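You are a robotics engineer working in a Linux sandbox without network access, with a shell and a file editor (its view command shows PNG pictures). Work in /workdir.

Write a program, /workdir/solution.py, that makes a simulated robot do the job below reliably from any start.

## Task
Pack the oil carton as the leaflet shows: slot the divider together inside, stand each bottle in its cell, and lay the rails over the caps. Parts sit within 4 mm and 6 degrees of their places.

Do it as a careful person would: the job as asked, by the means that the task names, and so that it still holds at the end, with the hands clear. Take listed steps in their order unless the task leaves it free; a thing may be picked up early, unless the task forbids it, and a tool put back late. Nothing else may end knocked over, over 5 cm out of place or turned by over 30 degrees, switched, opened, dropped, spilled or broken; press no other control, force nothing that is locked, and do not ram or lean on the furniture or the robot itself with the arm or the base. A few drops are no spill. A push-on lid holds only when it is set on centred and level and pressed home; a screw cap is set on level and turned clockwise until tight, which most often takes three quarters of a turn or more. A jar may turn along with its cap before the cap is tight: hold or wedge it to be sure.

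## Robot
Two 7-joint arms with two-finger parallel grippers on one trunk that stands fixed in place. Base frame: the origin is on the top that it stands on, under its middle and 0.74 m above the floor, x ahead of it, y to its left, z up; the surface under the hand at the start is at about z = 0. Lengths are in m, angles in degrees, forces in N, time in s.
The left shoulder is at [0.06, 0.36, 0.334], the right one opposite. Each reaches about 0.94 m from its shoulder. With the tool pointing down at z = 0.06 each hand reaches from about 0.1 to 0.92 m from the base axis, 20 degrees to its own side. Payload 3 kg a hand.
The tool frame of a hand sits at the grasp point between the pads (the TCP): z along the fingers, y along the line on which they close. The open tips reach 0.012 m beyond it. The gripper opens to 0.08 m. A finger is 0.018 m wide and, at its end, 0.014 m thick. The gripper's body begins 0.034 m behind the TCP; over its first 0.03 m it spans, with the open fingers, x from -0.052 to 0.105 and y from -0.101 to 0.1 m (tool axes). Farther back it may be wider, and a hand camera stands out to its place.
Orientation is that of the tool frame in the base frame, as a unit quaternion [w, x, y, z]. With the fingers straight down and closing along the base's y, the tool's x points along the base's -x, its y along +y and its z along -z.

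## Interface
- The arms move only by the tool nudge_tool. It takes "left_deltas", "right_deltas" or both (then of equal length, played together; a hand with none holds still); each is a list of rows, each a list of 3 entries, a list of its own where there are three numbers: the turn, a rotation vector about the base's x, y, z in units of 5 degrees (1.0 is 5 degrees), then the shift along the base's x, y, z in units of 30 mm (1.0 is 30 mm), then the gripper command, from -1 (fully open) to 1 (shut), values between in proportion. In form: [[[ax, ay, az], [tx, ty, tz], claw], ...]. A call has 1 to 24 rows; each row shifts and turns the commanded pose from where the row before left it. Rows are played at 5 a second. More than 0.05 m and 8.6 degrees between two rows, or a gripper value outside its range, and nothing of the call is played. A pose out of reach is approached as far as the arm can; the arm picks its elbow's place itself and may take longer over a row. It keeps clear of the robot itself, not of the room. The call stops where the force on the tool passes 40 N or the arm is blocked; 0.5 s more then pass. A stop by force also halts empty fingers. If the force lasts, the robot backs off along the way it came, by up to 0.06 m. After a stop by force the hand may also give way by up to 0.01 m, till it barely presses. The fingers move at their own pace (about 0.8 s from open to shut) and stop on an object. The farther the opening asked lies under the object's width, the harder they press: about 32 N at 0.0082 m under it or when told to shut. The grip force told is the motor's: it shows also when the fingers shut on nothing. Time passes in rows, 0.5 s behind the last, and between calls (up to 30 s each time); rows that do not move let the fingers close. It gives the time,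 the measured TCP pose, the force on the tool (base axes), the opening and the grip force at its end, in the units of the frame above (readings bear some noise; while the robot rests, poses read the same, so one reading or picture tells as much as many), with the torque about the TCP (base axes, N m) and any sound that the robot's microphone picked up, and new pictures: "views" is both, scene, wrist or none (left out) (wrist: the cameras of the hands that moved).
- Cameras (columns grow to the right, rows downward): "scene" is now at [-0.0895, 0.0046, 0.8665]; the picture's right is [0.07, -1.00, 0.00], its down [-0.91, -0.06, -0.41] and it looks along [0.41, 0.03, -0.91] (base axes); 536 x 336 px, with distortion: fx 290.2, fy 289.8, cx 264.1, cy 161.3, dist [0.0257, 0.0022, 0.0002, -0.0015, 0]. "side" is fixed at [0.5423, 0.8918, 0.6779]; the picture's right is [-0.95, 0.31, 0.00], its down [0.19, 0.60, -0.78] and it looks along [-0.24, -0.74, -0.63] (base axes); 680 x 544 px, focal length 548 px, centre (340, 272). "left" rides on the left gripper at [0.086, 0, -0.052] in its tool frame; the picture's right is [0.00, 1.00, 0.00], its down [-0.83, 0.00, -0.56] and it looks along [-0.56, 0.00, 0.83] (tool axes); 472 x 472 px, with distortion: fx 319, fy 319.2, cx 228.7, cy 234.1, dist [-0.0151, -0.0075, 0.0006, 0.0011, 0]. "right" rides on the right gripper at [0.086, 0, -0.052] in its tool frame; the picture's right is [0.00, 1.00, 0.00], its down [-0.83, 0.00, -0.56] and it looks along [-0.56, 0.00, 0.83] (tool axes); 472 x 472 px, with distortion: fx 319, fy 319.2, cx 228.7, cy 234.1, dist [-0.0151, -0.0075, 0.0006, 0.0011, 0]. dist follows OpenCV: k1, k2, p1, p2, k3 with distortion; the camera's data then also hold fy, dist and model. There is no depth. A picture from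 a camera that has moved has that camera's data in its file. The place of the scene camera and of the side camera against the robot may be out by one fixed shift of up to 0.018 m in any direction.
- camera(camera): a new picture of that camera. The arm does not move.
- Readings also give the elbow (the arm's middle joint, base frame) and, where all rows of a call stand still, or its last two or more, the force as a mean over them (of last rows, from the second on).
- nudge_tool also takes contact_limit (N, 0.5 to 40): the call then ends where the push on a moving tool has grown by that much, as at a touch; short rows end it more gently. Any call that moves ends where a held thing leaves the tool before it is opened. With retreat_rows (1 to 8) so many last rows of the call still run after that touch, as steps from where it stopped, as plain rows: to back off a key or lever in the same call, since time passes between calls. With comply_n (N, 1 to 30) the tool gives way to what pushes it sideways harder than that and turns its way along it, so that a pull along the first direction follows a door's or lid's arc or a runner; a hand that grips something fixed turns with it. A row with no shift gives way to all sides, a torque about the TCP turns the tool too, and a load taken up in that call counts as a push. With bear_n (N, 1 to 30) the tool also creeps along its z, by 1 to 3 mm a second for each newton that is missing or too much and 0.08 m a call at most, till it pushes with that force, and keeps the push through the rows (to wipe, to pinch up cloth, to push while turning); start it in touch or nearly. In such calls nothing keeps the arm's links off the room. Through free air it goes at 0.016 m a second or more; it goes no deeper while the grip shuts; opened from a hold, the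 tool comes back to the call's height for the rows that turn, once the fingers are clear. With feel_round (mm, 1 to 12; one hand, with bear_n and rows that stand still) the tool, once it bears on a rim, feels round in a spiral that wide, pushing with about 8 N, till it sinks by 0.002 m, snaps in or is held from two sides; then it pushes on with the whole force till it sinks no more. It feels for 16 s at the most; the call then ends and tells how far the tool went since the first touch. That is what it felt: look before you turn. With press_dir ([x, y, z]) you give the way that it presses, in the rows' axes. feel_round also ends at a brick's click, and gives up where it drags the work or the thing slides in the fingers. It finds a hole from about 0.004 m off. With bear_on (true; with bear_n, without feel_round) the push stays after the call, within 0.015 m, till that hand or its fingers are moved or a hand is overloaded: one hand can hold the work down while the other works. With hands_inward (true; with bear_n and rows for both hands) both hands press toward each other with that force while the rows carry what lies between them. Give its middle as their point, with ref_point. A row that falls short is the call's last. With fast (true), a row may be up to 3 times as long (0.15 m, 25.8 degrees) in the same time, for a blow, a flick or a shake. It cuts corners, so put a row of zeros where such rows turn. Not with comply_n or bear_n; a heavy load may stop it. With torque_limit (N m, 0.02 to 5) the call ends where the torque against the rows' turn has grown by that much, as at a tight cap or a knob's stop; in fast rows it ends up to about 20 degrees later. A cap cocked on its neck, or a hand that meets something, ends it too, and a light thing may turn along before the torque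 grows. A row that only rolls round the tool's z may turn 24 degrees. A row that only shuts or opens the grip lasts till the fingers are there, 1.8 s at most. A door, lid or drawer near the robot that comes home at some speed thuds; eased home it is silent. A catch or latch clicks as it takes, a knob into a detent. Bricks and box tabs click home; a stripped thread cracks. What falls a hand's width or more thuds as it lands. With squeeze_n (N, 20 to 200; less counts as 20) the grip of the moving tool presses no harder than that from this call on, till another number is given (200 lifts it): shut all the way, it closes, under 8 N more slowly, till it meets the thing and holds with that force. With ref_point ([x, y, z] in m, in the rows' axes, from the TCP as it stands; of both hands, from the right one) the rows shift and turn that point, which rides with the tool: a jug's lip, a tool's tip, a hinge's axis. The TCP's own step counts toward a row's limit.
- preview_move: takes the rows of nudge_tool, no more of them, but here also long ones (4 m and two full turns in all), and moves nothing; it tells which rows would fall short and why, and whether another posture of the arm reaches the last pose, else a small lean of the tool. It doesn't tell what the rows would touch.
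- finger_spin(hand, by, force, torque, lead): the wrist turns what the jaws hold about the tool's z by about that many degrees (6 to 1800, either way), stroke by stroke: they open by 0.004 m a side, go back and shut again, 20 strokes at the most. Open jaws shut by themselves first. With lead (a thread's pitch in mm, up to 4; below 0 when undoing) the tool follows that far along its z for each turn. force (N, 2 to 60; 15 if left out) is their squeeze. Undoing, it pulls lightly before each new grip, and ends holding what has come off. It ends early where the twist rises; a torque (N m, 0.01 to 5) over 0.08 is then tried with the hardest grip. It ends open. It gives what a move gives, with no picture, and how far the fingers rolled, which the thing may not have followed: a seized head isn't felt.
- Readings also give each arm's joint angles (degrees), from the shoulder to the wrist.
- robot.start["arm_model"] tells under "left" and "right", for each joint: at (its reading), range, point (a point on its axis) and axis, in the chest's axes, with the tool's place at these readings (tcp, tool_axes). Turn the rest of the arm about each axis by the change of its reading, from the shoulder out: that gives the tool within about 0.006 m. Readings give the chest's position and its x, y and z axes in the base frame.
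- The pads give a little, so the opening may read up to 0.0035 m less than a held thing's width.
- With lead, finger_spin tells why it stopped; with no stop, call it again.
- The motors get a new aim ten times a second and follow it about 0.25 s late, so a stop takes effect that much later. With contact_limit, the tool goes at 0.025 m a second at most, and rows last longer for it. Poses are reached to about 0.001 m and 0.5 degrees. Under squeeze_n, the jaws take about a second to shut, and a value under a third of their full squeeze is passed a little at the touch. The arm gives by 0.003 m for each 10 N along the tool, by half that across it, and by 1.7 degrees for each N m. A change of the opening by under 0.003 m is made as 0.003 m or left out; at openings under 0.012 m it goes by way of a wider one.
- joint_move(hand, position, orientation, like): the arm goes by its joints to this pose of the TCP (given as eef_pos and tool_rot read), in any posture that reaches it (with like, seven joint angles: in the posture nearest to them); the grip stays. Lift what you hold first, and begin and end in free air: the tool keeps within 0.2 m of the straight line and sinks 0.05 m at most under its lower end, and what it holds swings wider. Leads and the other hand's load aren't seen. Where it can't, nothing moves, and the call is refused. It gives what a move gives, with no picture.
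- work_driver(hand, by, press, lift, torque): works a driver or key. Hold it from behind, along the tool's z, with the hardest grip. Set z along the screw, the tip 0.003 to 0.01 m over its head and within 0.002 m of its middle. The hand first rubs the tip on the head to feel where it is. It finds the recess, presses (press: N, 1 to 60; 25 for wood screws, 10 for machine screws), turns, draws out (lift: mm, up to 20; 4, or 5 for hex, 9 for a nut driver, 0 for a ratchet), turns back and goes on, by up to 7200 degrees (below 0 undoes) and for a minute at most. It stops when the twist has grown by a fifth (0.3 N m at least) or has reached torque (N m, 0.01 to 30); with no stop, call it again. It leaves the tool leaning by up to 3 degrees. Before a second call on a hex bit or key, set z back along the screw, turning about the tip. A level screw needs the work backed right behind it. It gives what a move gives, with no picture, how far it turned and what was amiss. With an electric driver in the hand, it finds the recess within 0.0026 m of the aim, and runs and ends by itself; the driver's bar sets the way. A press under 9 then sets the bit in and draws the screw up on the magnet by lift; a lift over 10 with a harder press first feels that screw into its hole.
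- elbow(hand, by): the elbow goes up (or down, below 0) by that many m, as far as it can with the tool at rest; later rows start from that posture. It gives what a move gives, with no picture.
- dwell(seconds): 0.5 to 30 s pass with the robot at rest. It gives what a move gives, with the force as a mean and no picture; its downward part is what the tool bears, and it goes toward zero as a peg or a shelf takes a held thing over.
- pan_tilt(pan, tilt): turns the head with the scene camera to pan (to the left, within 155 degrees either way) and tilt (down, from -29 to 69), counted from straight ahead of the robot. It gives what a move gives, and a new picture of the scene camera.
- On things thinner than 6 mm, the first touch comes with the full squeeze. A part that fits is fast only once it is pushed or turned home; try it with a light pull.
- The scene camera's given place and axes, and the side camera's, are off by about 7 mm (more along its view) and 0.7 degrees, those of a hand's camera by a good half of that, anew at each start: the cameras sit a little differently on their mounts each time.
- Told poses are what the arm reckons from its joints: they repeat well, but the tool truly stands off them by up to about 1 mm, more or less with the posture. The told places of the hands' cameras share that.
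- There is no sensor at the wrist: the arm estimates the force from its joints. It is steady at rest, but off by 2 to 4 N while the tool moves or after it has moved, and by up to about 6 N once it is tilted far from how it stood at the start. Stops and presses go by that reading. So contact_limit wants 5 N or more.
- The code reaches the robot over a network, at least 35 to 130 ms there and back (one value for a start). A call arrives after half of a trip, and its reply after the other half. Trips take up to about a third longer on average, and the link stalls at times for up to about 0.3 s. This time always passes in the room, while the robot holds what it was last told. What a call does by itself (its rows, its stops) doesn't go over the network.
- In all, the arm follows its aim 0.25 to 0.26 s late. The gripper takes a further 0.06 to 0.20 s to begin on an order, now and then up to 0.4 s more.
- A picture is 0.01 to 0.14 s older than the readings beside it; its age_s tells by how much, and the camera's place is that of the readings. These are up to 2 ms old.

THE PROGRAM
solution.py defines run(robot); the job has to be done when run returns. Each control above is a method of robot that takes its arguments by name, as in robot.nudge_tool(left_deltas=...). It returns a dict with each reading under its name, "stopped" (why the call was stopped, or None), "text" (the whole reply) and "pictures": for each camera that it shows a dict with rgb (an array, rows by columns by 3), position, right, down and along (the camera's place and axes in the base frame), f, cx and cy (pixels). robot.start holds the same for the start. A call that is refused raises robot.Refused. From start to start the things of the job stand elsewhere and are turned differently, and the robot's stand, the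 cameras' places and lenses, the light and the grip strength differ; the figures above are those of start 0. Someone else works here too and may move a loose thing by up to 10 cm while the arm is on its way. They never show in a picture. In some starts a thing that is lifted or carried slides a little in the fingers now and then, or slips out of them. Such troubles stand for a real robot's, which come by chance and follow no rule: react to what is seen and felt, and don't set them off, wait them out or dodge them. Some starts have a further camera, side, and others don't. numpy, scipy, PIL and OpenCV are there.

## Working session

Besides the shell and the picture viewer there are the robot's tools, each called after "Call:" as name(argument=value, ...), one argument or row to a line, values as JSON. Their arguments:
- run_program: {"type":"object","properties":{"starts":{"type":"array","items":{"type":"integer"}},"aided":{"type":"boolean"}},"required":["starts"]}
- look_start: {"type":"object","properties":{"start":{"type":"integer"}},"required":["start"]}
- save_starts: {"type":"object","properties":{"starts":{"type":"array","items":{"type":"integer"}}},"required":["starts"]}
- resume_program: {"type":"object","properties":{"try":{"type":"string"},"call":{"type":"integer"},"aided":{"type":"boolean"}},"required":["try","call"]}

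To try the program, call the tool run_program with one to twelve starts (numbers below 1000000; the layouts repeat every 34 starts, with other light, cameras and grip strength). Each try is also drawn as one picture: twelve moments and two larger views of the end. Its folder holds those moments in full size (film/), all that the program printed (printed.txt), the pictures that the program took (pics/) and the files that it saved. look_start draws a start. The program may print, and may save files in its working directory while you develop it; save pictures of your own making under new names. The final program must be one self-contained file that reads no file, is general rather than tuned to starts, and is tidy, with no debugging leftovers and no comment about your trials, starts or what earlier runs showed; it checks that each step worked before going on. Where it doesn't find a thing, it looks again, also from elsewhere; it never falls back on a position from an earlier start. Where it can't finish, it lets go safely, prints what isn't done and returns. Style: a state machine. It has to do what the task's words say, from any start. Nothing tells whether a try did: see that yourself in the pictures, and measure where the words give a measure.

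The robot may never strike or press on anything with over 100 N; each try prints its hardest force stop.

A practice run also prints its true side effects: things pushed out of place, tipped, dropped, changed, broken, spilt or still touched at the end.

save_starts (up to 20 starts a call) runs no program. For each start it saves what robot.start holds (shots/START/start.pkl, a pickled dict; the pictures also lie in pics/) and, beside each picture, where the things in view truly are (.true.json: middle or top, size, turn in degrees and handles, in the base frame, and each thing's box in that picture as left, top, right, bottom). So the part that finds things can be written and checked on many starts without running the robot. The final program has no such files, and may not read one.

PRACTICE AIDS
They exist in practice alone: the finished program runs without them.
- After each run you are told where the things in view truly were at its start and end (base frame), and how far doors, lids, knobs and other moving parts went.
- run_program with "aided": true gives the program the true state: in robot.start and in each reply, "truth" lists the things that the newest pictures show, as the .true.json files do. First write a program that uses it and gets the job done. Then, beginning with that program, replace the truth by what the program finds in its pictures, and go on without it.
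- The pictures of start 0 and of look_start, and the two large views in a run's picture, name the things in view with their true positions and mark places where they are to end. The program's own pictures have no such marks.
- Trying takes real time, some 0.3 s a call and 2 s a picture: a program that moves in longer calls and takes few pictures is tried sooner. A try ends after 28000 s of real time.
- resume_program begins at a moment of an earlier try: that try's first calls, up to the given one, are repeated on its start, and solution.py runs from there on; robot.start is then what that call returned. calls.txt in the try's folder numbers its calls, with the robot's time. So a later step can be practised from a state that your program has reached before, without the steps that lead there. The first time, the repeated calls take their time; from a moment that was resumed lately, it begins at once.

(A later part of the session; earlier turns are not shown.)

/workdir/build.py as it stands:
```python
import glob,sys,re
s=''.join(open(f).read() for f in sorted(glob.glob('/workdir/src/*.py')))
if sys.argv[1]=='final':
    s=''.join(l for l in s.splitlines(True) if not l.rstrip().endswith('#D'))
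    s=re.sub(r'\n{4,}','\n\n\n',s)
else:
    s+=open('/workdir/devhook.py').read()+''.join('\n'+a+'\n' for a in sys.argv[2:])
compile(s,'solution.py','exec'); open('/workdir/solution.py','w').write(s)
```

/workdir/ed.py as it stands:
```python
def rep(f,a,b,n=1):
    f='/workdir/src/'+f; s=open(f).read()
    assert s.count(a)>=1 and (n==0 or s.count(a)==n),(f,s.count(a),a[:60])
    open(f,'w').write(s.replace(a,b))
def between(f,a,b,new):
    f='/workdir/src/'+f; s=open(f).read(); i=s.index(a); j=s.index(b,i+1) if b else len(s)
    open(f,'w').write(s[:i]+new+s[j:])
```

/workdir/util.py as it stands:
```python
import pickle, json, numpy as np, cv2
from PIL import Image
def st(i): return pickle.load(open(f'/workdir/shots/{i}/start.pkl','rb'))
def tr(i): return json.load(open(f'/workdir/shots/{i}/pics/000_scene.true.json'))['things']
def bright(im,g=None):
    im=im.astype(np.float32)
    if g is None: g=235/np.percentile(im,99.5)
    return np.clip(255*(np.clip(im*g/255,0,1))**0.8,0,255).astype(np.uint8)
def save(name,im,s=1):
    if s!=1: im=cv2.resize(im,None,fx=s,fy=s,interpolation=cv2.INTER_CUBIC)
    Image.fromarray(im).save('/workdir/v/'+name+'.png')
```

```bash
cd /workdir && cat runs/008_start0/out.txt | cut -c1-260 && wc -l src/*.py devhook.py build.py ed.py dev.py util.py
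```

```text
#0 v-1 -- WAKE
#1 v-1 NOTE nudge_tool {"left joints allow a turn about the tool's z of": [240.0, -90.0]}
#2 v-1 NOTE nudge_tool {"right joints allow a turn about the tool's z of": [130.0, -260.0]}
#2 v-1 -- SURVEY
#16 v5 survey [312.42   0.85  95.7 ] 0.7646 [350. 255.  12.] [0.53 0.09] ['orange', 'blue', 'orange', 'blue', 'green', 'green', 'orange', 'green', 'green', 'blue', 'orange', 'rail', 'rail', 'rail', 'short', 'short', 'short', 'long', 'long']
#16 v5 -- CALIBRATE
#19 v6 calib right 2 [0.45 0.08 1.89] [ 0.21 -0.31 -0.24] [314.77   0.15  95.59] 0.98
#20 v6 route 2 [-38.7 -39.1 -11.3 141.2  -7.2  77.4 -26. ] [ 53.98   7.54  14.05 123.01 -24.23  77.75 -30.5 ]
#25 v8 calib left 3 [ 1.08  2.48 -0.59] [ 0.24 -0.39  0.18] [315.28   0.36  95.77] 0.98
#27 v9 rack [355.8  246.93  12.  ] 0.8527
#27 v9 -- CHOOSE
#27 v9 plan long left 3.7 hold 0 [348.53 281.17] [ 10. -20.   3. 164.   9.  50.  18.]
#29 v10 relocate [0.39 0.18] 0.88
#30 v10 NOTE nudge_tool {"left joints allow a turn about the tool's z of": [220.0, -100.0]}
#31 v11 relocate [-0.08  0.09] 0.8
#32 v11 NOTE nudge_tool {"left joints allow a turn about the tool's z of": [220.0, -100.0]}
#33 v11 NOTE nudge_tool {"left joints allow a turn about the tool's z of": [220.0, -100.0]}
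#33 v11 at grasp [ 0.21 -0.58 -0.36]
#34 v11 NOTE nudge_tool {"left joints allow a turn about the tool's z of": [220.0, -100.0]}
#34 v11 grip 0.0027 None
#36 v12 NOTE nudge_tool {"left joints allow a turn about the tool's z of": [280.0, -110.0]}
#37 v12 -- INSERT
#38 v13 track 0.96 [-0.04  0.   -0.  ] 0.07
#38 v13 carton [0.11 0.06 0.12] [0.08 0.09 0.06] 0.93 0.84
#39 v13 NOTE nudge_tool {"left joints allow a turn about the tool's z of": [190.0, -140.0]}
#39 v13 at lean [0.42 0.04 0.49]
#40 v13 NOTE nudge_tool {"left joints allow a turn about the tool's z of": [220.0, -140.0]}
#40 v13 at entry [0.25 0.1  0.19] None
#41 v14 track 0.96 [-0.02  0.    0.02] 0.0
#42 v14 NOTE nudge_tool {'stopped': "stopped in row 6 (left hand): the force on the tool changed by as much as was asked; the commanded pose now lies on the row's line, as far along as the tool got", "left joints allow a turn about the tool's z of": [220
#42 v14 at seat [ 0.44  0.04 -2.03] stopped in row 6 (left hand): the force on the tool changed by as much as was asked; the commanded pose now lies on the row's line, as far along as the tool got
#43 v15 track 0.96 [ 0.02  0.   -0.05] 0.0
#44 v15 NOTE nudge_tool {"left joints allow a turn about the tool's z of": [220.0, -180.0]}
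#45 v15 NOTE nudge_tool {"left joints allow a turn about the tool's z of": [220.0, -140.0]}
#46 v15 NOTE nudge_tool {"left joints allow a turn about the tool's z of": [180.0, -140.0]}
#47 v16 carton [-0.19 -0.03  0.02] [0.11 0.09 0.08] 0.89 0.9
#47 v16 verify [-0.57  1.71  2.63] 0.2 0.88
#47 v16 verify [-0.57  0.22  2.63] -0.2 0.88
#47 v16 -- CHOOSE
#47 v16 plan long left 3.6 hold 0 [341.25 315.4 ] [  4. -22.   3. 166.   8.  51.  13.]
#49 v17 relocate [ 0.4  -0.17] 0.83
#50 v17 NOTE nudge_tool {"left joints allow a turn about the tool's z of": [220.0, -110.0]}
#51 v18 relocate [-0.14  0.39] 0.79
#52 v18 NOTE nudge_tool {"left joints allow a turn about the tool's z of": [220.0, -110.0]}
#53 v18 NOTE nudge_tool {"left joints allow a turn about the tool's z of": [210.0, -110.0]}
#53 v18 at grasp [-0.02  0.24  0.1 ]
#54 v18 NOTE nudge_tool {"left joints allow a turn about the tool's z of": [210.0, -110.0]}
#54 v18 grip 0.0027 None
#56 v19 NOTE nudge_tool {"left joints allow a turn about the tool's z of": [270.0, -140.0]}
#57 v19 -- INSERT
#58 v20 track 0.96 [-0.06  0.    0.05] -0.02
#58 v20 carton [0.13 0.27 0.05] [0.13 0.1  0.08] 0.91 0.84
#59 v20 NOTE nudge_tool {"left joints allow a turn about the tool's z of": [190.0, -130.0]}
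#59 v20 at lean [-0.07 -0.03 -0.13]
#60 v20 NOTE nudge_tool {"left joints allow a turn about the tool's z of": [220.0, -130.0]}
#60 v20 at entry [ 0.72  0.23 -0.19] None
#61 v21 track 0.96 [-0.  0. -0.] 0.02
#62 v21 NOTE nudge_tool {'stopped': "stopped in row 6 (left hand): the force on the tool changed by as much as was asked; the commanded pose now lies on the row's line, as far along as the tool got", "left joints allow a turn about the tool's z of": [230
#62 v21 at seat [ 0.93  0.09 -1.69] stopped in row 6 (left hand): the force on the tool changed by as much as was asked; the commanded pose now lies on the row's line, as far along as the tool got
#63 v22 track 0.94 [-0.    0.   -0.02] 0.0
#64 v22 NOTE nudge_tool {"left joints allow a turn about the tool's z of": [230.0, -140.0]}
#65 v22 NOTE nudge_tool {"left joints allow a turn about the tool's z of": [200.0, -140.0]}
#66 v22 NOTE nudge_tool {"left joints allow a turn about the tool's z of": [190.0, -130.0]}
#67 v23 carton [-0.06  1.31  0.24] [0.12 0.09 0.08] 0.97 0.9
#67 v23 verify [-0.7   1.97  2.69] 0.15 0.9
#67 v23 verify [-0.74  0.48  2.69] -0.2 0.9
#67 v23 -- CHOOSE
#67 v23 plan short left 2.4 hold 0 [363.08 212.7 ] [ 19. -13.   4. 158.  13.  48.  25.]
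#69 v24 relocate [0.02 0.04] 0.93
#70 v24 NOTE nudge_tool {"left joints allow a turn about the tool's z of": [230.0, -90.0]}
#71 v25 relocate [-0.02  0.22] 0.96
#72 v25 NOTE nudge_tool {"left joints allow a turn about the tool's z of": [230.0, -90.0]}
#73 v25 NOTE nudge_tool {"left joints allow a turn about the tool's z of": [230.0, -100.0]}
#73 v25 at grasp [ 0.25 -0.34 -0.55]
#74 v25 NOTE nudge_tool {"left joints allow a turn about the tool's z of": [230.0, -100.0]}
#74 v25 grip 0.0023 None
#76 v26 NOTE nudge_tool {"left joints allow a turn about the tool's z of": [240.0, -100.0]}
#77 v26 -- INSERT
#78 v27 track 0.98 [-0.08  0.    0.12] 0.19
#78 v27 carton [-0.04  0.64 -0.07] [0.09 0.13 0.07] 0.92 0.9
#79 v27 NOTE nudge_tool {"left joints allow a turn about the tool's z of": [310.0, -70.0]}
#79 v27 at lean [-0.55 -0.81 -0.19]
#80 v27 NOTE nudge_tool {"left joints allow a turn about the tool's z of": [300.0, -70.0]}
#80 v27 at entry [ 0.39 -0.24 -0.6 ] None
#81 v28 track 0.98 [ 0.  0. -0.] 0.0
#82 v28 NOTE nudge_tool {'stopped': "stopped in row 6 (left hand): the force on the tool changed by as much as was asked; the commanded pose now lies on the row's line, as far along as the tool got", "left joints allow a turn about the tool's z of": [300
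#82 v28 at seat [-0.22 -0.37 -2.21] stopped in row 6 (left hand): the force on the tool changed by as much as was asked; the commanded pose now lies on the row's line, as far along as the tool got
#83 v29 track 0.97 [0.   0.   0.05] -0.02
#84 v29 NOTE nudge_tool {"left joints allow a turn about the tool's z of": [300.0, -80.0]}
#85 v29 NOTE nudge_tool {"left joints allow a turn about the tool's z of": [300.0, -80.0]}
#86 v29 NOTE nudge_tool {"left joints allow a turn about the tool's z of": [250.0, -70.0]}
#87 v30 carton [-0.66 -0.5   0.11] [0.1  0.17 0.08] 0.88 0.87
#87 v30 verify [-0.76  2.06  2.07] 0.3 0.96
#87 v30 verify [-0.76  0.52  2.07] -0.3 0.96
#87 v30 -- CHOOSE
#87 v30 plan short left 1.9 hold 0 [370.36 178.46] [ 22. -10.   5. 155.  14.  48.  28.]
#89 v31 relocate [0.01 0.22] 0.92
#90 v31 NOTE nudge_tool {"left joints allow a turn about the tool's z of": [230.0, -90.0]}
#91 v32 relocate [-0.02  0.09] 0.96
#92 v32 NOTE nudge_tool {"left joints allow a turn about the tool's z of": [230.0, -90.0]}
#93 v32 NOTE nudge_tool {"left joints allow a turn about the tool's z of": [290.0, -100.0]}
#93 v32 at grasp [-0.38 -0.14 -0.1 ]
#94 v32 NOTE nudge_tool {"left joints allow a turn about the tool's z of": [290.0, -100.0]}
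#94 v32 grip 0.0023 None
#96 v33 NOTE nudge_tool {"left joints allow a turn about the tool's z of": [240.0, -90.0]}
#97 v33 -- INSERT
#98 v34 track 0.98 [-0.09  0.    0.09] 0.19
#98 v34 carton [-0.04  0.09 -0.05] [0.09 0.12 0.08] 0.98 0.68
#99 v34 NOTE nudge_tool {"left joints allow a turn about the tool's z of": [310.0, -70.0]}
#99 v34 at lean [-0.22 -0.19  0.6 ]
#100 v34 NOTE nudge_tool {"left joints allow a turn about the tool's z of": [310.0, -70.0]}
#100 v34 at entry [ 0.21  0.33 -0.06] None
#101 v35 track 0.97 [0.   0.   0.02] 0.0
#102 v35 NOTE nudge_tool {"left joints allow a turn about the tool's z of": [310.0, -80.0]}
#102 v35 at seat [ 0.43 -0.63 -2.07] None
#103 v36 track 0.96 [ 0.08  0.   -0.09] 0.05
#104 v36 NOTE nudge_tool {"left joints allow a turn about the tool's z of": [310.0, -80.0]}
#105 v36 NOTE nudge_tool {"left joints allow a turn about the tool's z of": [310.0, -80.0]}
#106 v36 NOTE nudge_tool {"left joints allow a turn about the tool's z of": [260.0, -70.0]}
#107 v37 carton [-0.29  0.12 -0.01] [0.09 0.12 0.08] 0.95 0.72
#107 v37 verify [-0.74  2.58  2.25] 0.2 0.96
#107 v37 verify [-0.74  1.09  2.25] -0.2 0.96
#107 v37 -- CHOOSE
#107 v37 plan short left 2.0 hold 0 [355.8  246.93] [ 15. -17.   3. 161.  11.  49.  22.]
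#109 v38 relocate [ 0.23 -0.04] 0.93
#110 v38 NOTE nudge_tool {"left joints allow a turn about the tool's z of": [220.0, -100.0]}
#111 v39 relocate [-0.43  0.22] 0.95
#112 v39 NOTE nudge_tool {"left joints allow a turn about the tool's z of": [220.0, -100.0]}
#113 v39 NOTE nudge_tool {"left joints allow a turn about the tool's z of": [230.0, -100.0]}
#113 v39 at grasp [-0.26 -0.42  0.03]
#114 v39 NOTE nudge_tool {"left joints allow a turn about the tool's z of": [230.0, -100.0]}
#114 v39 grip 0.0023 None
#116 v40 NOTE nudge_tool {"left joints allow a turn about the tool's z of": [280.0, -100.0]}
#117 v40 -- INSERT
#118 v41 track 0.98 [-0.09  0.    0.14] 0.19
#118 v41 carton [ 0.58 -0.42  0.02] [0.11 0.11 0.09] 0.98 0.64
#119 v41 NOTE nudge_tool {"left joints allow a turn about the tool's z of": [250.0, -70.0]}
#119 v41 at lean [ 0.13  1.02 -0.04]
#120 v41 NOTE nudge_tool {"left joints allow a turn about the tool's z of": [240.0, -80.0]}
#120 v41 at entry [-0.73 -0.5  -0.3 ] None
#121 v42 track 0.97 [-0.02  0.   -0.  ] 0.05
#122 v42 NOTE nudge_tool {'stopped': "stopped in row 6 (left hand): the force on the tool changed by as much as was asked; the commanded pose now lies on the row's line, as far along as the tool got", "left joints allow a turn about the tool's z of": [300
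#122 v42 at seat [ 1.16  0.54 -1.97] stopped in row 6 (left hand): the force on the tool changed by as much as was asked; the commanded pose now lies on the row's line, as far along as the tool got
#123 v43 track 0.97 [ 0.13  0.   -0.09] 0.12
#124 v43 NOTE nudge_tool {"left joints allow a turn about the tool's z of": [300.0, -90.0]}
#125 v43 NOTE nudge_tool {"left joints allow a turn about the tool's z of": [250.0, -80.0]}
#126 v43 NOTE nudge_tool {"left joints allow a turn about the tool's z of": [250.0, -80.0]}
#127 v44 carton [-0.15 -0.11  0.03] [0.11 0.12 0.1 ] 0.87 0.67
#127 v44 verify [-0.3   1.53  1.75] 0.3 0.96
#127 v44 verify [-0.3   0.04  1.75] -0.3 0.96
#127 v44 -- CHOOSE
#127 v44 plan blue left 3.8 hold 0 [462.4  -18.53] [ 34.  11.  10. 126.  -3.  44.  15.]
#129 v45 relocate [2.94 0.7 ] 1.0
#130 v45 NOTE nudge_tool {"left joints allow a turn about the tool's z of": [260.0, -140.0]}
#131 v46 relocate [0.1  0.12] 0.98
#132 v46 NOTE nudge_tool {"left joints allow a turn about the tool's z of": [260.0, -140.0]}
#133 v46 NOTE nudge_tool {"left joints allow a turn about the tool's z of": [260.0, -140.0]}
#133 v46 at grasp [ 0.45 -0.1   0.6 ]
#134 v46 NOTE nudge_tool {"left joints allow a turn about the tool's z of": [260.0, -140.0]}
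#134 v46 grip 0.0217 None
#136 v47 NOTE nudge_tool {"left joints allow a turn about the tool's z of": [230.0, -110.0]}
#137 v47 -- INSERT
#138 v48 carton [-0.79 -0.21  0.14] [0.12 0.15 0.1 ] 1.0 0.4
#139 v48 NOTE nudge_tool {"left joints allow a turn about the tool's z of": [230.0, -100.0]}
#139 v48 at lean [-0.86  0.03  0.03]
#140 v48 NOTE nudge_tool {"left joints allow a turn about the tool's z of": [260.0, -100.0]}
#141 v48 NOTE nudge_tool {'stopped': "stopped in row 7 (left hand): the force on the tool changed by as much as was asked; the commanded pose now lies on the row's line, as far along as the tool got", "left joints allow a turn about the tool's z of": [260
#141 v48 at seat [-0.7  -0.1  -1.97] stopped in row 7 (left hand): the force on the tool changed by as much as was asked; the commanded pose now lies on the row's line, as far along as the tool got
#143 v49 NOTE nudge_tool {"left joints allow a turn about the tool's z of": [260.0, -140.0]}
#144 v49 NOTE nudge_tool {"left joints allow a turn about the tool's z of": [260.0, -110.0]}
#145 v49 NOTE nudge_tool {"left joints allow a turn about the tool's z of": [230.0, -100.0]}
#146 v50 carton [-0.04  0.3  -0.12] [0.12 0.13 0.11] 0.89 0.5
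#146 v50 verify [-1.47 -1.74] 1.0
#146 v50 -- CHOOSE
#146 v50 plan blue right 4.4 hold 1 [ 439.02 -223.01] [ 16.  -8.   5. 147.  -1.  51.  -9.]
#146 v50 route 2 [ 41.7   6.8  12.4 130.8  -2.5  42.8  17.1] [-39.48 -38.95 -10.66 141.13  -6.84  77.42 -26.33]
#150 v51 relocate [ 1.92 -2.24] 0.81
#151 v51 NOTE nudge_tool {"right joints allow a turn about the tool's z of": [120.0, -200.0]}
#152 v52 relocate [0.21 0.22] 0.98
#153 v52 NOTE nudge_tool {"right joints allow a turn about the tool's z of": [120.0, -200.0]}
#154 v52 NOTE nudge_tool {"right joints allow a turn about the tool's z of": [130.0, -210.0]}
#154 v52 at grasp [-0.42  0.2   0.94]
#155 v52 NOTE nudge_tool {"right joints allow a turn about the tool's z of": [130.0, -210.0]}
#155 v52 grip 0.0217 None
#157 v53 NOTE nudge_tool {"right joints allow a turn about the tool's z of": [130.0, -200.0]}
#158 v53 -- INSERT
#159 v54 carton [ 0.78 -0.87 -0.49] [0.74 0.25 0.37] 0.76 0.72
#160 v54 NOTE nudge_tool {"right joints allow a turn about the tool's z of": [110.0, -230.0]}
#160 v54 at lean [-0.15 -0.59  0.09]
#161 v54 NOTE nudge_tool {"right joints allow a turn about the tool's z of": [110.0, -220.0]}
#162 v54 NOTE nudge_tool {'stopped': "stopped in row 7 (right hand): the force on the tool changed by as much as was asked; the commanded pose now lies on the row's line, as far along as the tool got", "right joints allow a turn about the tool's z of": [1
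#162 v54 at seat [ 0.25  0.77 -2.17] stopped in row 7 (right hand): the force on the tool changed by as much as was asked; the commanded pose now lies on the row's line, as far along as the tool got
#164 v55 NOTE nudge_tool {"right joints allow a turn about the tool's z of": [100.0, -220.0]}
#165 v55 NOTE nudge_tool {"right joints allow a turn about the tool's z of": [110.0, -220.0]}
#166 v55 NOTE nudge_tool {"right joints allow a turn about the tool's z of": [150.0, -230.0]}
#167 v56 carton [-0.44 -0.21  0.27] [0.18 0.33 0.16] 0.92 0.9
#167 v56 verify [ 2.03 -0.62] 1.0
#167 v56 -- CHOOSE
#167 v56 plan blue right 4.0 hold 0 [ 467.76 -400.02] [ -4. -11.  -1. 153.  -0.  38. -35.]
#169 v57 relocate [ 2.75 -1.22] 0.92
#170 v57 NOTE nudge_tool {"right joints allow a turn about the tool's z of": [150.0, -170.0]}
#171 v58 relocate [ 0.04 -0.02] 1.0
#172 v58 NOTE nudge_tool {"right joints allow a turn about the tool's z of": [150.0, -170.0]}
#173 v58 NOTE nudge_tool {"right joints allow a turn about the tool's z of": [200.0, -220.0]}
#173 v58 at grasp [ 0.04  0.14 -0.2 ]
#174 v58 NOTE nudge_tool {"right joints allow a turn about the tool's z of": [200.0, -220.0]}
#174 v58 grip 0.0215 None
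#176 v59 NOTE nudge_tool {"right joints allow a turn about the tool's z of": [160.0, -180.0]}
#177 v59 -- INSERT
#178 v60 carton [ 0.48  1.96 -0.09] [0.48 0.29 0.32] 0.86 0.79
#179 v60 NOTE nudge_tool {"right joints allow a turn about the tool's z of": [280.0, -50.0]}
#179 v60 at lean [-0.7  -0.42  0.22]
#180 v60 NOTE nudge_tool {"right joints allow a turn about the tool's z of": [320.0, -90.0]}
#181 v60 NOTE nudge_tool {'stopped': "stopped in row 7 (right hand): the force on the tool changed by as much as was asked; the commanded pose now lies on the row's line, as far along as the tool got", "right joints allow a turn about the tool's z of": [3
#181 v60 at seat [ 0.88  0.48 -1.88] stopped in row 7 (right hand): the force on the tool changed by as much as was asked; the commanded pose now lies on the row's line, as far along as the tool got
#183 v61 NOTE nudge_tool {"right joints allow a turn about the tool's z of": [320.0, -90.0]}
#184 v61 NOTE nudge_tool {"right joints allow a turn about the tool's z of": [320.0, -90.0]}
#185 v61 NOTE nudge_tool {"right joints allow a turn about the tool's z of": [280.0, -50.0]}
#186 v62 carton [ 0.19 -0.35  0.1 ] [0.23 0.4  0.21] 0.85 0.93
#186 v62 verify [-0.55  0.85] 0.81
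#186 v62 -- CHOOSE
#186 v62 -- SURVEY
#199 v68 survey [280.16  28.77   6.11] 0.4667 [355.8  246.93  12.  ] [0.53 0.09] ['orange', 'green', 'orange', 'green', 'blue', 'orange', 'green', 'green', 'orange', 'blue', 'blue', 'rail', 'rail', 'rail']
#199 v68 -- CHOOSE
#199 v68 plan blue right 4.4 hold 0 [372.98 -67.36] [ 34.  -8.  10. 150.   2.  38. -49.]
#202 v69 relocate [3.75 1.18] 0.6
#203 v69 NOTE nudge_tool {"right joints allow a turn about the tool's z of": [160.0, -160.0]}
#204 v70 relocate [ 2.81 -0.5 ] 0.42
#205 v70 NOTE nudge_tool {"right joints allow a turn about the tool's z of": [170.0, -160.0]}
#205 v70 -- SURVEY
#218 v76 -- SURVEY
#232 v82 -- SURVEY
#246 v88 survey [280.17  28.41   6.17] 0.4598 [355.8  246.93  12.  ] [0.53 0.08] ['orange', 'green', 'orange', 'green', 'orange', 'green', 'blue', 'green', 'blue', 'orange', 'blue', 'rail', 'rail', 'rail']
#246 v88 -- CHOOSE
#246 v88 plan blue right 4.4 hold 0 [372.53 -67.87] [ 34.  -8.  10. 150.   2.  38. -49.]
#249 v89 relocate [4.51 0.75] 0.58
#250 v89 NOTE nudge_tool {"right joints allow a turn about the tool's z of": [160.0, -160.0]}
#251 v90 relocate [ 2.36 -0.27] 0.38
#252 v90 NOTE nudge_tool {"right joints allow a turn about the tool's z of": [170.0, -160.0]}
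#252 v90 -- SURVEY
#265 v96 -- SURVEY
#265 v96 -- FINISH
#267 v96 END cpu 29 time [348.3]
  122 src/a_base.py
  279 src/b_view.py
  289 src/c_find.py
  152 src/d_arm.py
  145 src/e_plan.py
  142 src/f_scene.py
  355 src/g_job.py
   40 devhook.py
    8 build.py
    7 ed.py
   23 dev.py
   11 util.py
 1573 total
```

```bash
cd /workdir && cat src/a_base.py src/b_view.py
```

```text
"""Packs the oil carton: two long strips, three short strips, twelve bottles, three rails.

Everything is found and measured with the two wrist cameras. Lengths are in metres and
angles in degrees. A "spot" is (x, y, yaw) on the table; a "pose" is a 4 x 4 matrix.
"""
import itertools
from dataclasses import dataclass, field
from enum import Enum, auto
from functools import cached_property

import cv2
import numpy as np
from scipy.ndimage import gaussian_filter1d
from scipy.spatial.transform import Rotation

# ---------------------------------------------------------------- the parts

CARTON = np.array([0.2126, 0.1516, 0.076])
CARTON_WALL = 0.003
CARTON_FLOOR = 0.003
CELL_PITCH = 0.049
STRIP_LENGTH = {"long": 0.205, "short": 0.144}
STRIP_HEIGHT = 0.062
STRIP_THICKNESS = 0.003
FLUTE_PITCH = {"long": 0.00777, "short": 0.007655}
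FLUTE_CREST = np.array([0.0, -0.00075])
FLUTE_STEP = 0.0005
TOP_SLOTS = {"long": (-CELL_PITCH, 0.0, CELL_PITCH), "short": ()}
RACK_ORDER = ("short", "short", "short", "long", "long")
RACK = np.array([0.128, 0.19, 0.02])
RACK_PITCH = 0.035
RACK_TOP = 0.070
RAIL = np.array([0.190, 0.031, 0.017])
RAIL_WALL = 0.003
BOTTLE_HEIGHT, BOTTLE_RADIUS, BOTTLE_SHOULDER = 0.095, 0.020, 0.059
CAP_HEIGHT, CAP_RADIUS = 0.020, 0.011
COLOURS = ("blue", "green", "orange")
LEAFLET = np.array([0.315, 0.42])
LEAFLET_LEAN = 60.0
TABLE = ((-0.12, -0.90), (0.74, 0.90))

# Weights on white-balanced RGB that give about 1 on the named surface and 0 on the table.
TINTS = {
    "blue": (-1.2, 0.0, 1.2),
    "green": (-1.1, 2.2, -1.1),
    "orange": (0.87, 0.0, -0.87),
    "card": (2.2, 0.0, -2.2),
}

# ---------------------------------------------------------------- the robot

HANDS = ("left", "right")
FULL_OPENING = 0.08
CAMERA_PLACE = np.array([0.0864, 0.0, -0.052])
CAMERA_PITCH = 34.25
MOUNT_SPREAD = (0.004, 0.004, 0.004, 0.3, 0.3, 0.3)
UP = np.array([0.0, 0.0, 1.0])


# ---------------------------------------------------------------- geometry

def turn(vector):
    """Rotation matrix of a rotation vector in degrees."""
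    return Rotation.from_rotvec(vector, degrees=True).as_matrix()


def turn_vector(matrix):
    return Rotation.from_matrix(matrix).as_rotvec(degrees=True)


def pose(place=(0, 0, 0), axes=None):
    result = np.eye(4)
    result[:3, 3] = place
    if axes is not None:
        result[:3, :3] = axes
    return result


def spot_pose(spot, z=0.0):
    c, s = np.cos(np.radians(spot[2])), np.sin(np.radians(spot[2]))
    return np.array([[c, -s, 0, spot[0]], [s, c, 0, spot[1]], [0, 0, 1, z], [0, 0, 0, 1.0]])


def pose_spot(frame):
    return np.array([frame[0, 3], frame[1, 3], np.degrees(np.arctan2(frame[1, 0], frame[0, 0]))])


def tool_pose(place, yaw=0.0, tilt=0.0):
    """Fingers down, camera towards the robot; tilt swings the camera's view towards the vertical."""
    return pose(place, turn([0, 0, yaw]) @ turn([0, tilt, 0]) @ np.diag([-1.0, 1.0, -1.0]))


def shifted(frame, by):
    return pose(frame[:3, 3] + by, frame[:3, :3])


def inverse(frame):
    return pose(-frame[:3, :3].T @ frame[:3, 3], frame[:3, :3].T)


def apply(frame, points):
    return np.asarray(points) @ frame[:3, :3].T + frame[:3, 3]


def wrap(angle, period=360.0):
    return (angle + period / 2) % period - period / 2


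def unit(vectors):
    return vectors / np.maximum(np.linalg.norm(vectors, axis=-1, keepdims=True), 1e-12)


def lattice(*values):
    return np.array(list(itertools.product(*values)), float)


def camera_mount(error):
    """Pose of a wrist camera in its tool frame, given its shift and turn from the drawing."""
    c, s = np.cos(np.radians(CAMERA_PITCH)), np.sin(np.radians(CAMERA_PITCH))
    drawn = np.array([[0, 1, 0], [-c, 0, -s], [-s, 0, c]]).T
    return pose(CAMERA_PLACE + error[:3], turn(error[3:]) @ drawn)


# ---------------------------------------------------------------- pictures

@dataclass
class Eye:
    """What has been learnt about one wrist camera."""
    error: np.ndarray = field(default_factory=lambda: np.zeros(6))
    white: np.ndarray = field(default_factory=lambda: np.full(3, 64.0))


class View:
    """A wrist camera's picture together with the pose of the tool that carried it."""

    def __init__(self, picture, eye, tool, opening):
        self.raw = picture["rgb"]
        self.focal = np.array([picture["f"], picture.get("fy", picture["f"])])
        self.centre = np.array([picture["cx"], picture["cy"]])
        self.distortion = picture.get("dist", (0, 0, 0, 0, 0))
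        self.eye, self.tool, self.opening = eye, tool, opening

    @cached_property
    def free(self):
        """1 at the pixels that neither the fingers nor the picture's border take up."""
        mask = np.zeros(self.raw.shape[:2], np.float32)
        mask[2:-2, 2:-2] = 1
        for side in (-1, 1):
            for part in finger_hulls(self.opening, side):
                self.hide(apply(self.tool, part), mask)
        return mask

    @property
    def camera(self):
        return self.tool @ camera_mount(self.eye.error)

    def project(self, points, camera=None):
        local = apply(inverse(self.camera if camera is None else camera), points)
        depth = np.maximum(local[..., 2], 1e-3)
        x, y = np.clip(local[..., 0] / depth, -1.6, 1.6), np.clip(local[..., 1] / depth, -1.6, 1.6)
        k1, k2, p1, p2 = self.distortion[:4]
        r = x * x + y * y
        scale = 1 + r * (k1 + r * k2)
        bent = np.stack([x * scale + 2 * p1 * x * y + p2 * (r + 2 * x * x),
                         y * scale + 2 * p2 * x * y + p1 * (r + 2 * y * y)], -1)
        return bent * self.focal + self.centre

    def hide(self, points, mask=None):
        """Marks the pixels behind a convex body as not to be used."""
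        mask = self.free if mask is None else mask
        hull = cv2.convexHull(np.round(self.project(points)).astype(np.int32))
        cv2.fillConvexPoly(mask, hull, 0)
        cv2.polylines(mask, [hull], True, 0, 7)

    def colours(self, blur=0.0):
        rgb = (self.raw / self.eye.white).astype(np.float32)
        return cv2.GaussianBlur(rgb, (0, 0), blur) if blur else rgb

    @cached_property
    def log_light(self):
        return np.log(self.colours(0.7).mean(-1) + 0.1)

    def tint(self, name):
        return self.colours() @ np.float32(TINTS[name])

    def brown(self):
        """1 where the picture has the hue of brown card, however dark."""
        r, _, b = np.moveaxis(self.colours(1.0), -1, 0)
        return np.clip(((r - b) / (r + b + 0.05) - 0.08) / 0.12, 0, 1)

    def sees(self, points):
        return sample(self.free, self.project(points)) > 0.99


def sample(image, pixels):
    """Bilinear values of an image at pixel positions of any shape; 0 outside."""
    flat = np.float32(pixels).reshape(-1, 2)
    padded = np.zeros((len(flat) // 1024 + 1, 1024, 2), np.float32)
    padded.reshape(-1, 2)[:len(flat)] = flat
    values = cv2.remap(image, padded, None, cv2.INTER_LINEAR)
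    return values.reshape((-1,) + image.shape[2:])[:len(flat)].reshape(pixels.shape[:-1] + image.shape[2:])


def finger_hulls(opening, side):
    """Corners, in the tool frame, of the pad and the shank of one finger."""
    def slices(rows):
        return np.array([(x, side * (opening / 2 + y), z)
                         for z, inner, outer, half in rows for y in (inner, outer) for x in (-half, half)])
    return (slices([(0.0105, -0.001, 0.010, 0.0095), (-0.007, -0.001, 0.010, 0.0095)]),
            slices([(-0.005, 0.004, 0.011, 0.0095), (-0.022, 0.011, 0.024, 0.012), (-0.034, 0.011, 0.025, 0.013)]))


class Plan:
    """A level grid on which pictures are laid out as seen from straight above."""

    def __init__(self, low, high, step):
        self.low, self.step = np.array(low[:2], float), step
        self.x, self.y = np.meshgrid(np.arange(low[0], high[0], step), np.arange(low[1], high[1], step))

    @classmethod
    def around(cls, centre, reach, step):
        return cls(np.array(centre[:2]) - reach, np.array(centre[:2]) + reach, step)

    def lay(self, view, image, z):
        """The image's values where the grid, at height z, shows in the view; and where it does show."""
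        pixels = view.project(np.stack([self.x, self.y, np.full_like(self.x, z)], -1))
        return sample(image, pixels), sample(view.free, pixels) > 0.99

    def kernel(self, reach, yaw=0.0):
        """Lengthwise and crosswise coordinates of a filter kernel turned by yaw."""
        n = int(reach / self.step) + 1
        x, y = np.meshgrid(np.arange(-n, n + 1) * self.step, np.arange(-n, n + 1) * self.step)
        c, s = np.cos(np.radians(yaw)), np.sin(np.radians(yaw))
        return c * x + s * y, c * y - s * x

    @staticmethod
    def mean(values, where):
        return cv2.filter2D(np.float32(values), -1, np.float32(where / where.sum()), borderType=cv2.BORDER_CONSTANT)

    def peaks(self, score, floor, apart, most):
        """Grid indices of the highest scores over floor that lie well apart."""
        score, found = score.copy(), []
        while len(found) < most:
            at = np.unravel_index(score.argmax(), score.shape)
            if score[at] < floor:
                break
            found.append(at)
            score[np.hypot(self.x - self.x[at], self.y - self.y[at]) < apart] = -np.inf
        return found


# ---------------------------------------------------------------- fitting outlines to edges

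@dataclass
class Outline:
    """Points on a model's edges, running anticlockwise as the camera sees them.

    pixels(x, points) projects them for the parameters x. The image is higher inside than outside.
    """
    view: View
    image: np.ndarray
    points: np.ndarray
    tangents: np.ndarray
    pixels: callable
    least_step: float = 0.04
    masked: bool = True
    noise: float = 1.0


@dataclass
class Fit:
    x: np.ndarray
    sigma: np.ndarray
    support: float
    seen: float


def segments(corners, spacing, trim=0.0):
    """Points and tangents along the lines from corners[i][0] to corners[i][1]."""
    points, tangents = [], []
    for a, b in np.asarray(corners, float):
        length = np.linalg.norm(b - a)
        along = np.linspace(trim, length - trim, max(3, round(length / spacing)))[:, None]
        points.append(a + along * (b - a) / length)
        tangents.append(np.tile((b - a) / length, (len(along), 1)))
    return np.vstack(points), np.vstack(tangents)


def find_edges(outline, x, radius):
    """For each outline point, the steepest fall of the image within radius pixels along its normal."""
    pixels = outline.pixels(x, outline.points)
    along = unit(outline.pixels(x, outline.points + 1e-4 * outline.tangents) - pixels)
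    normals = np.stack([-along[:, 1], along[:, 0]], -1)
    offsets = np.arange(-radius - 2.5, radius + 2.6, 0.5)
    line = pixels[:, None] + offsets[:, None] * normals[:, None]
    profile = np.mean([sample(outline.image, line + k * along[:, None]) for k in (-2, -1, 0, 1, 2)], axis=0)
    slope = -2 * gaussian_filter1d(profile, 1.4, axis=1, order=1)[:, 4:-4]
    offsets = offsets[4:-4]
    best = (slope * (1 - 0.4 * (offsets / (radius + 0.5)) ** 2))[:, 1:-1].argmax(1) + 1
    before, peak, after = (slope[np.arange(len(best)), best + k] for k in (-1, 0, 1))
    bend = np.minimum(before - 2 * peak + after, -1e-9)
    edges = pixels + (offsets[best] + 0.5 * np.clip(0.5 * (before - after) / bend, -1, 1))[:, None] * normals
    shown = outline.view.free if outline.masked else np.ones_like(outline.image)
    seen = (sample(shown, edges + 2 * normals) > 0.99) & (sample(shown, edges - 2 * normals) > 0.99)
    return edges, normals, seen, seen & (peak > outline.least_step)


def fit_outlines(outlines_at, start, spread, radii):
    """Robust fit of the parameters, which are expected within about spread of start."""
    start, spread = np.array(start, float), np.array(spread, float)
    x = start.copy()
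    for radius in radii:
        outlines = outlines_at(x)
        edges, normals, seen, found = map(np.concatenate, zip(*(find_edges(o, x, radius) for o in outlines)))
        noise = np.concatenate([np.full(len(o.points), o.noise) for o in outlines])

        def misses(at):
            return ((np.vstack([o.pixels(at, o.points) for o in outlines]) - edges) * normals).sum(1)

        miss = misses(x)
        slopes = np.stack([misses(x + 1e-3 * step) - miss for step in np.diag(spread)], 1) / 1e-3
        move = np.zeros(len(x))
        for scale in np.geomspace(radius, max(0.4, radius / 5), 6):
            weights = found / (1 + ((miss + slopes @ move) / scale) ** 2) ** 2 / (noise * max(1, scale)) ** 2
            normal = slopes.T @ (weights[:, None] * slopes) + np.eye(len(x))
            move = -np.linalg.solve(normal, slopes.T @ (weights * miss) + (x - start) / spread)
        x = x + move * spread
    close = found & (np.abs(misses(x)) < 1.0)
    return Fit(x, np.sqrt(np.diag(np.linalg.inv(normal))) * spread, close.sum() / max(seen.sum(), 1), seen.mean())


def box_outline(size, eye, spacing=0.005):
    """Silhouette of a box standing on z = 0, seen from the point eye above it."""
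    corners = np.array([(1, 1), (-1, 1), (-1, -1), (1, -1)]) * size[:2] / 2
    lines = []
    for a, b in zip(corners, np.roll(corners, -1, 0)):
        middle = (a + b) / 2
        z = 0.0 if (eye[:2] - middle) @ middle > 0 else size[2]
        lines.append(((*a, z), (*b, z)))
    return segments(lines, spacing, trim=0.004)


def carton_outline(view, spot, pixels):
    points, tangents = box_outline(CARTON, apply(inverse(spot_pose(spot)), view.camera[:3, 3]))
    image = -view.colours()[..., 2]
    return [Outline(view, image, points[part], tangents[part], pixels, noise=noise)
            for part, noise in ((points[:, 2] > 0, 1.0), (points[:, 2] == 0, 5.0)) if part.any()]


def fit_carton(views, spot, radii=(8, 4, 2, 2), spread=(0.02, 0.02, 8)):
    def outlines(x):
        return [o for view in views
                for o in carton_outline(view, x, lambda at, p, v=view: v.project(apply(spot_pose(at), p)))]
    return fit_outlines(outlines, spot, spread, radii)


def pad_outline(opening):
    """Visible edges of the two dark finger pads, in the tool frame."""
    y = opening / 2
    path = [(0.00888, y + 0.001, 0.0096), (0.00888, y + 0.00934, 0.0096), (0.00888, y + 0.00936, -0.00593),
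            (0.00888, y + 0.00792, -0.00593), (-0.00768, y + 0.00792, -0.00593), (-0.00768, y, -0.00593)]
    lines = np.array([(path[i + 1], path[i]) for i in (0, 1, 3, 4)])
    return segments(np.vstack([lines, lines[:, ::-1] * (1, -1, 1)]), 0.001, trim=0.0018)


def pad_sighting(view):
    return Outline(view, -view.colours()[..., 1], *pad_outline(view.opening), masked=False, noise=2.0,
                   pixels=lambda at, points: view.project(points, camera_mount(at[:6])))


def calibrate_on_pads(eye, views):
    """Finds the camera's place on its mount from where the open pads show."""
    shifts = np.array(list(itertools.product(np.arange(-0.016, 0.017, 0.001), repeat=3)))
    score = np.zeros(len(shifts))
    drawn = camera_mount(np.zeros(6))
    for view in views:
        points, tangents = (part[::3] for part in pad_outline(view.opening))
        along = unit(view.project(points + 1e-4 * tangents, drawn) - view.project(points, drawn))
        outward = 3.5 * np.stack([-along[:, 1], along[:, 0]], -1)
        pixels = view.project(points - shifts[:, None], drawn)
        light = np.log(view.colours(1.5)[..., 1] + 0.1)
        score += np.clip(sample(light, pixels + outward) - sample(light, pixels - outward), -0.3, 0.5).mean(1)
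    start = np.r_[shifts[score.argmax()], 0, 0, 0]
    eye.error = fit_outlines(lambda x: [pad_sighting(v) for v in views], start, MOUNT_SPREAD, (6, 3, 2)).x


def calibrate_on_carton(eye, views, spot):
    """Fits the camera's mount to its pads and to the carton as seen from several poses."""
    def carton(x, i):
        def pixels(at, points):
            camera = shifted(views[i].tool @ camera_mount(at[:6]), at[9 + 3 * i:12 + 3 * i])
            return views[i].project(apply(spot_pose(at[6:9]), points), camera)
        return carton_outline(views[i], x[6:9], pixels)

    start = np.r_[eye.error, fit_carton(views, spot, (12, 8, 5)).x, np.zeros(3 * len(views))]
    spread = MOUNT_SPREAD + (0.02, 0.02, 5) + (0.0003,) * 3 * len(views)
    fit = fit_outlines(lambda x: [o for i, v in enumerate(views) for o in [pad_sighting(v)] + carton(x, i)],
                       start, spread, (8, 5, 3, 2, 2))
    eye.error = fit.x[:6]
    return fit
```

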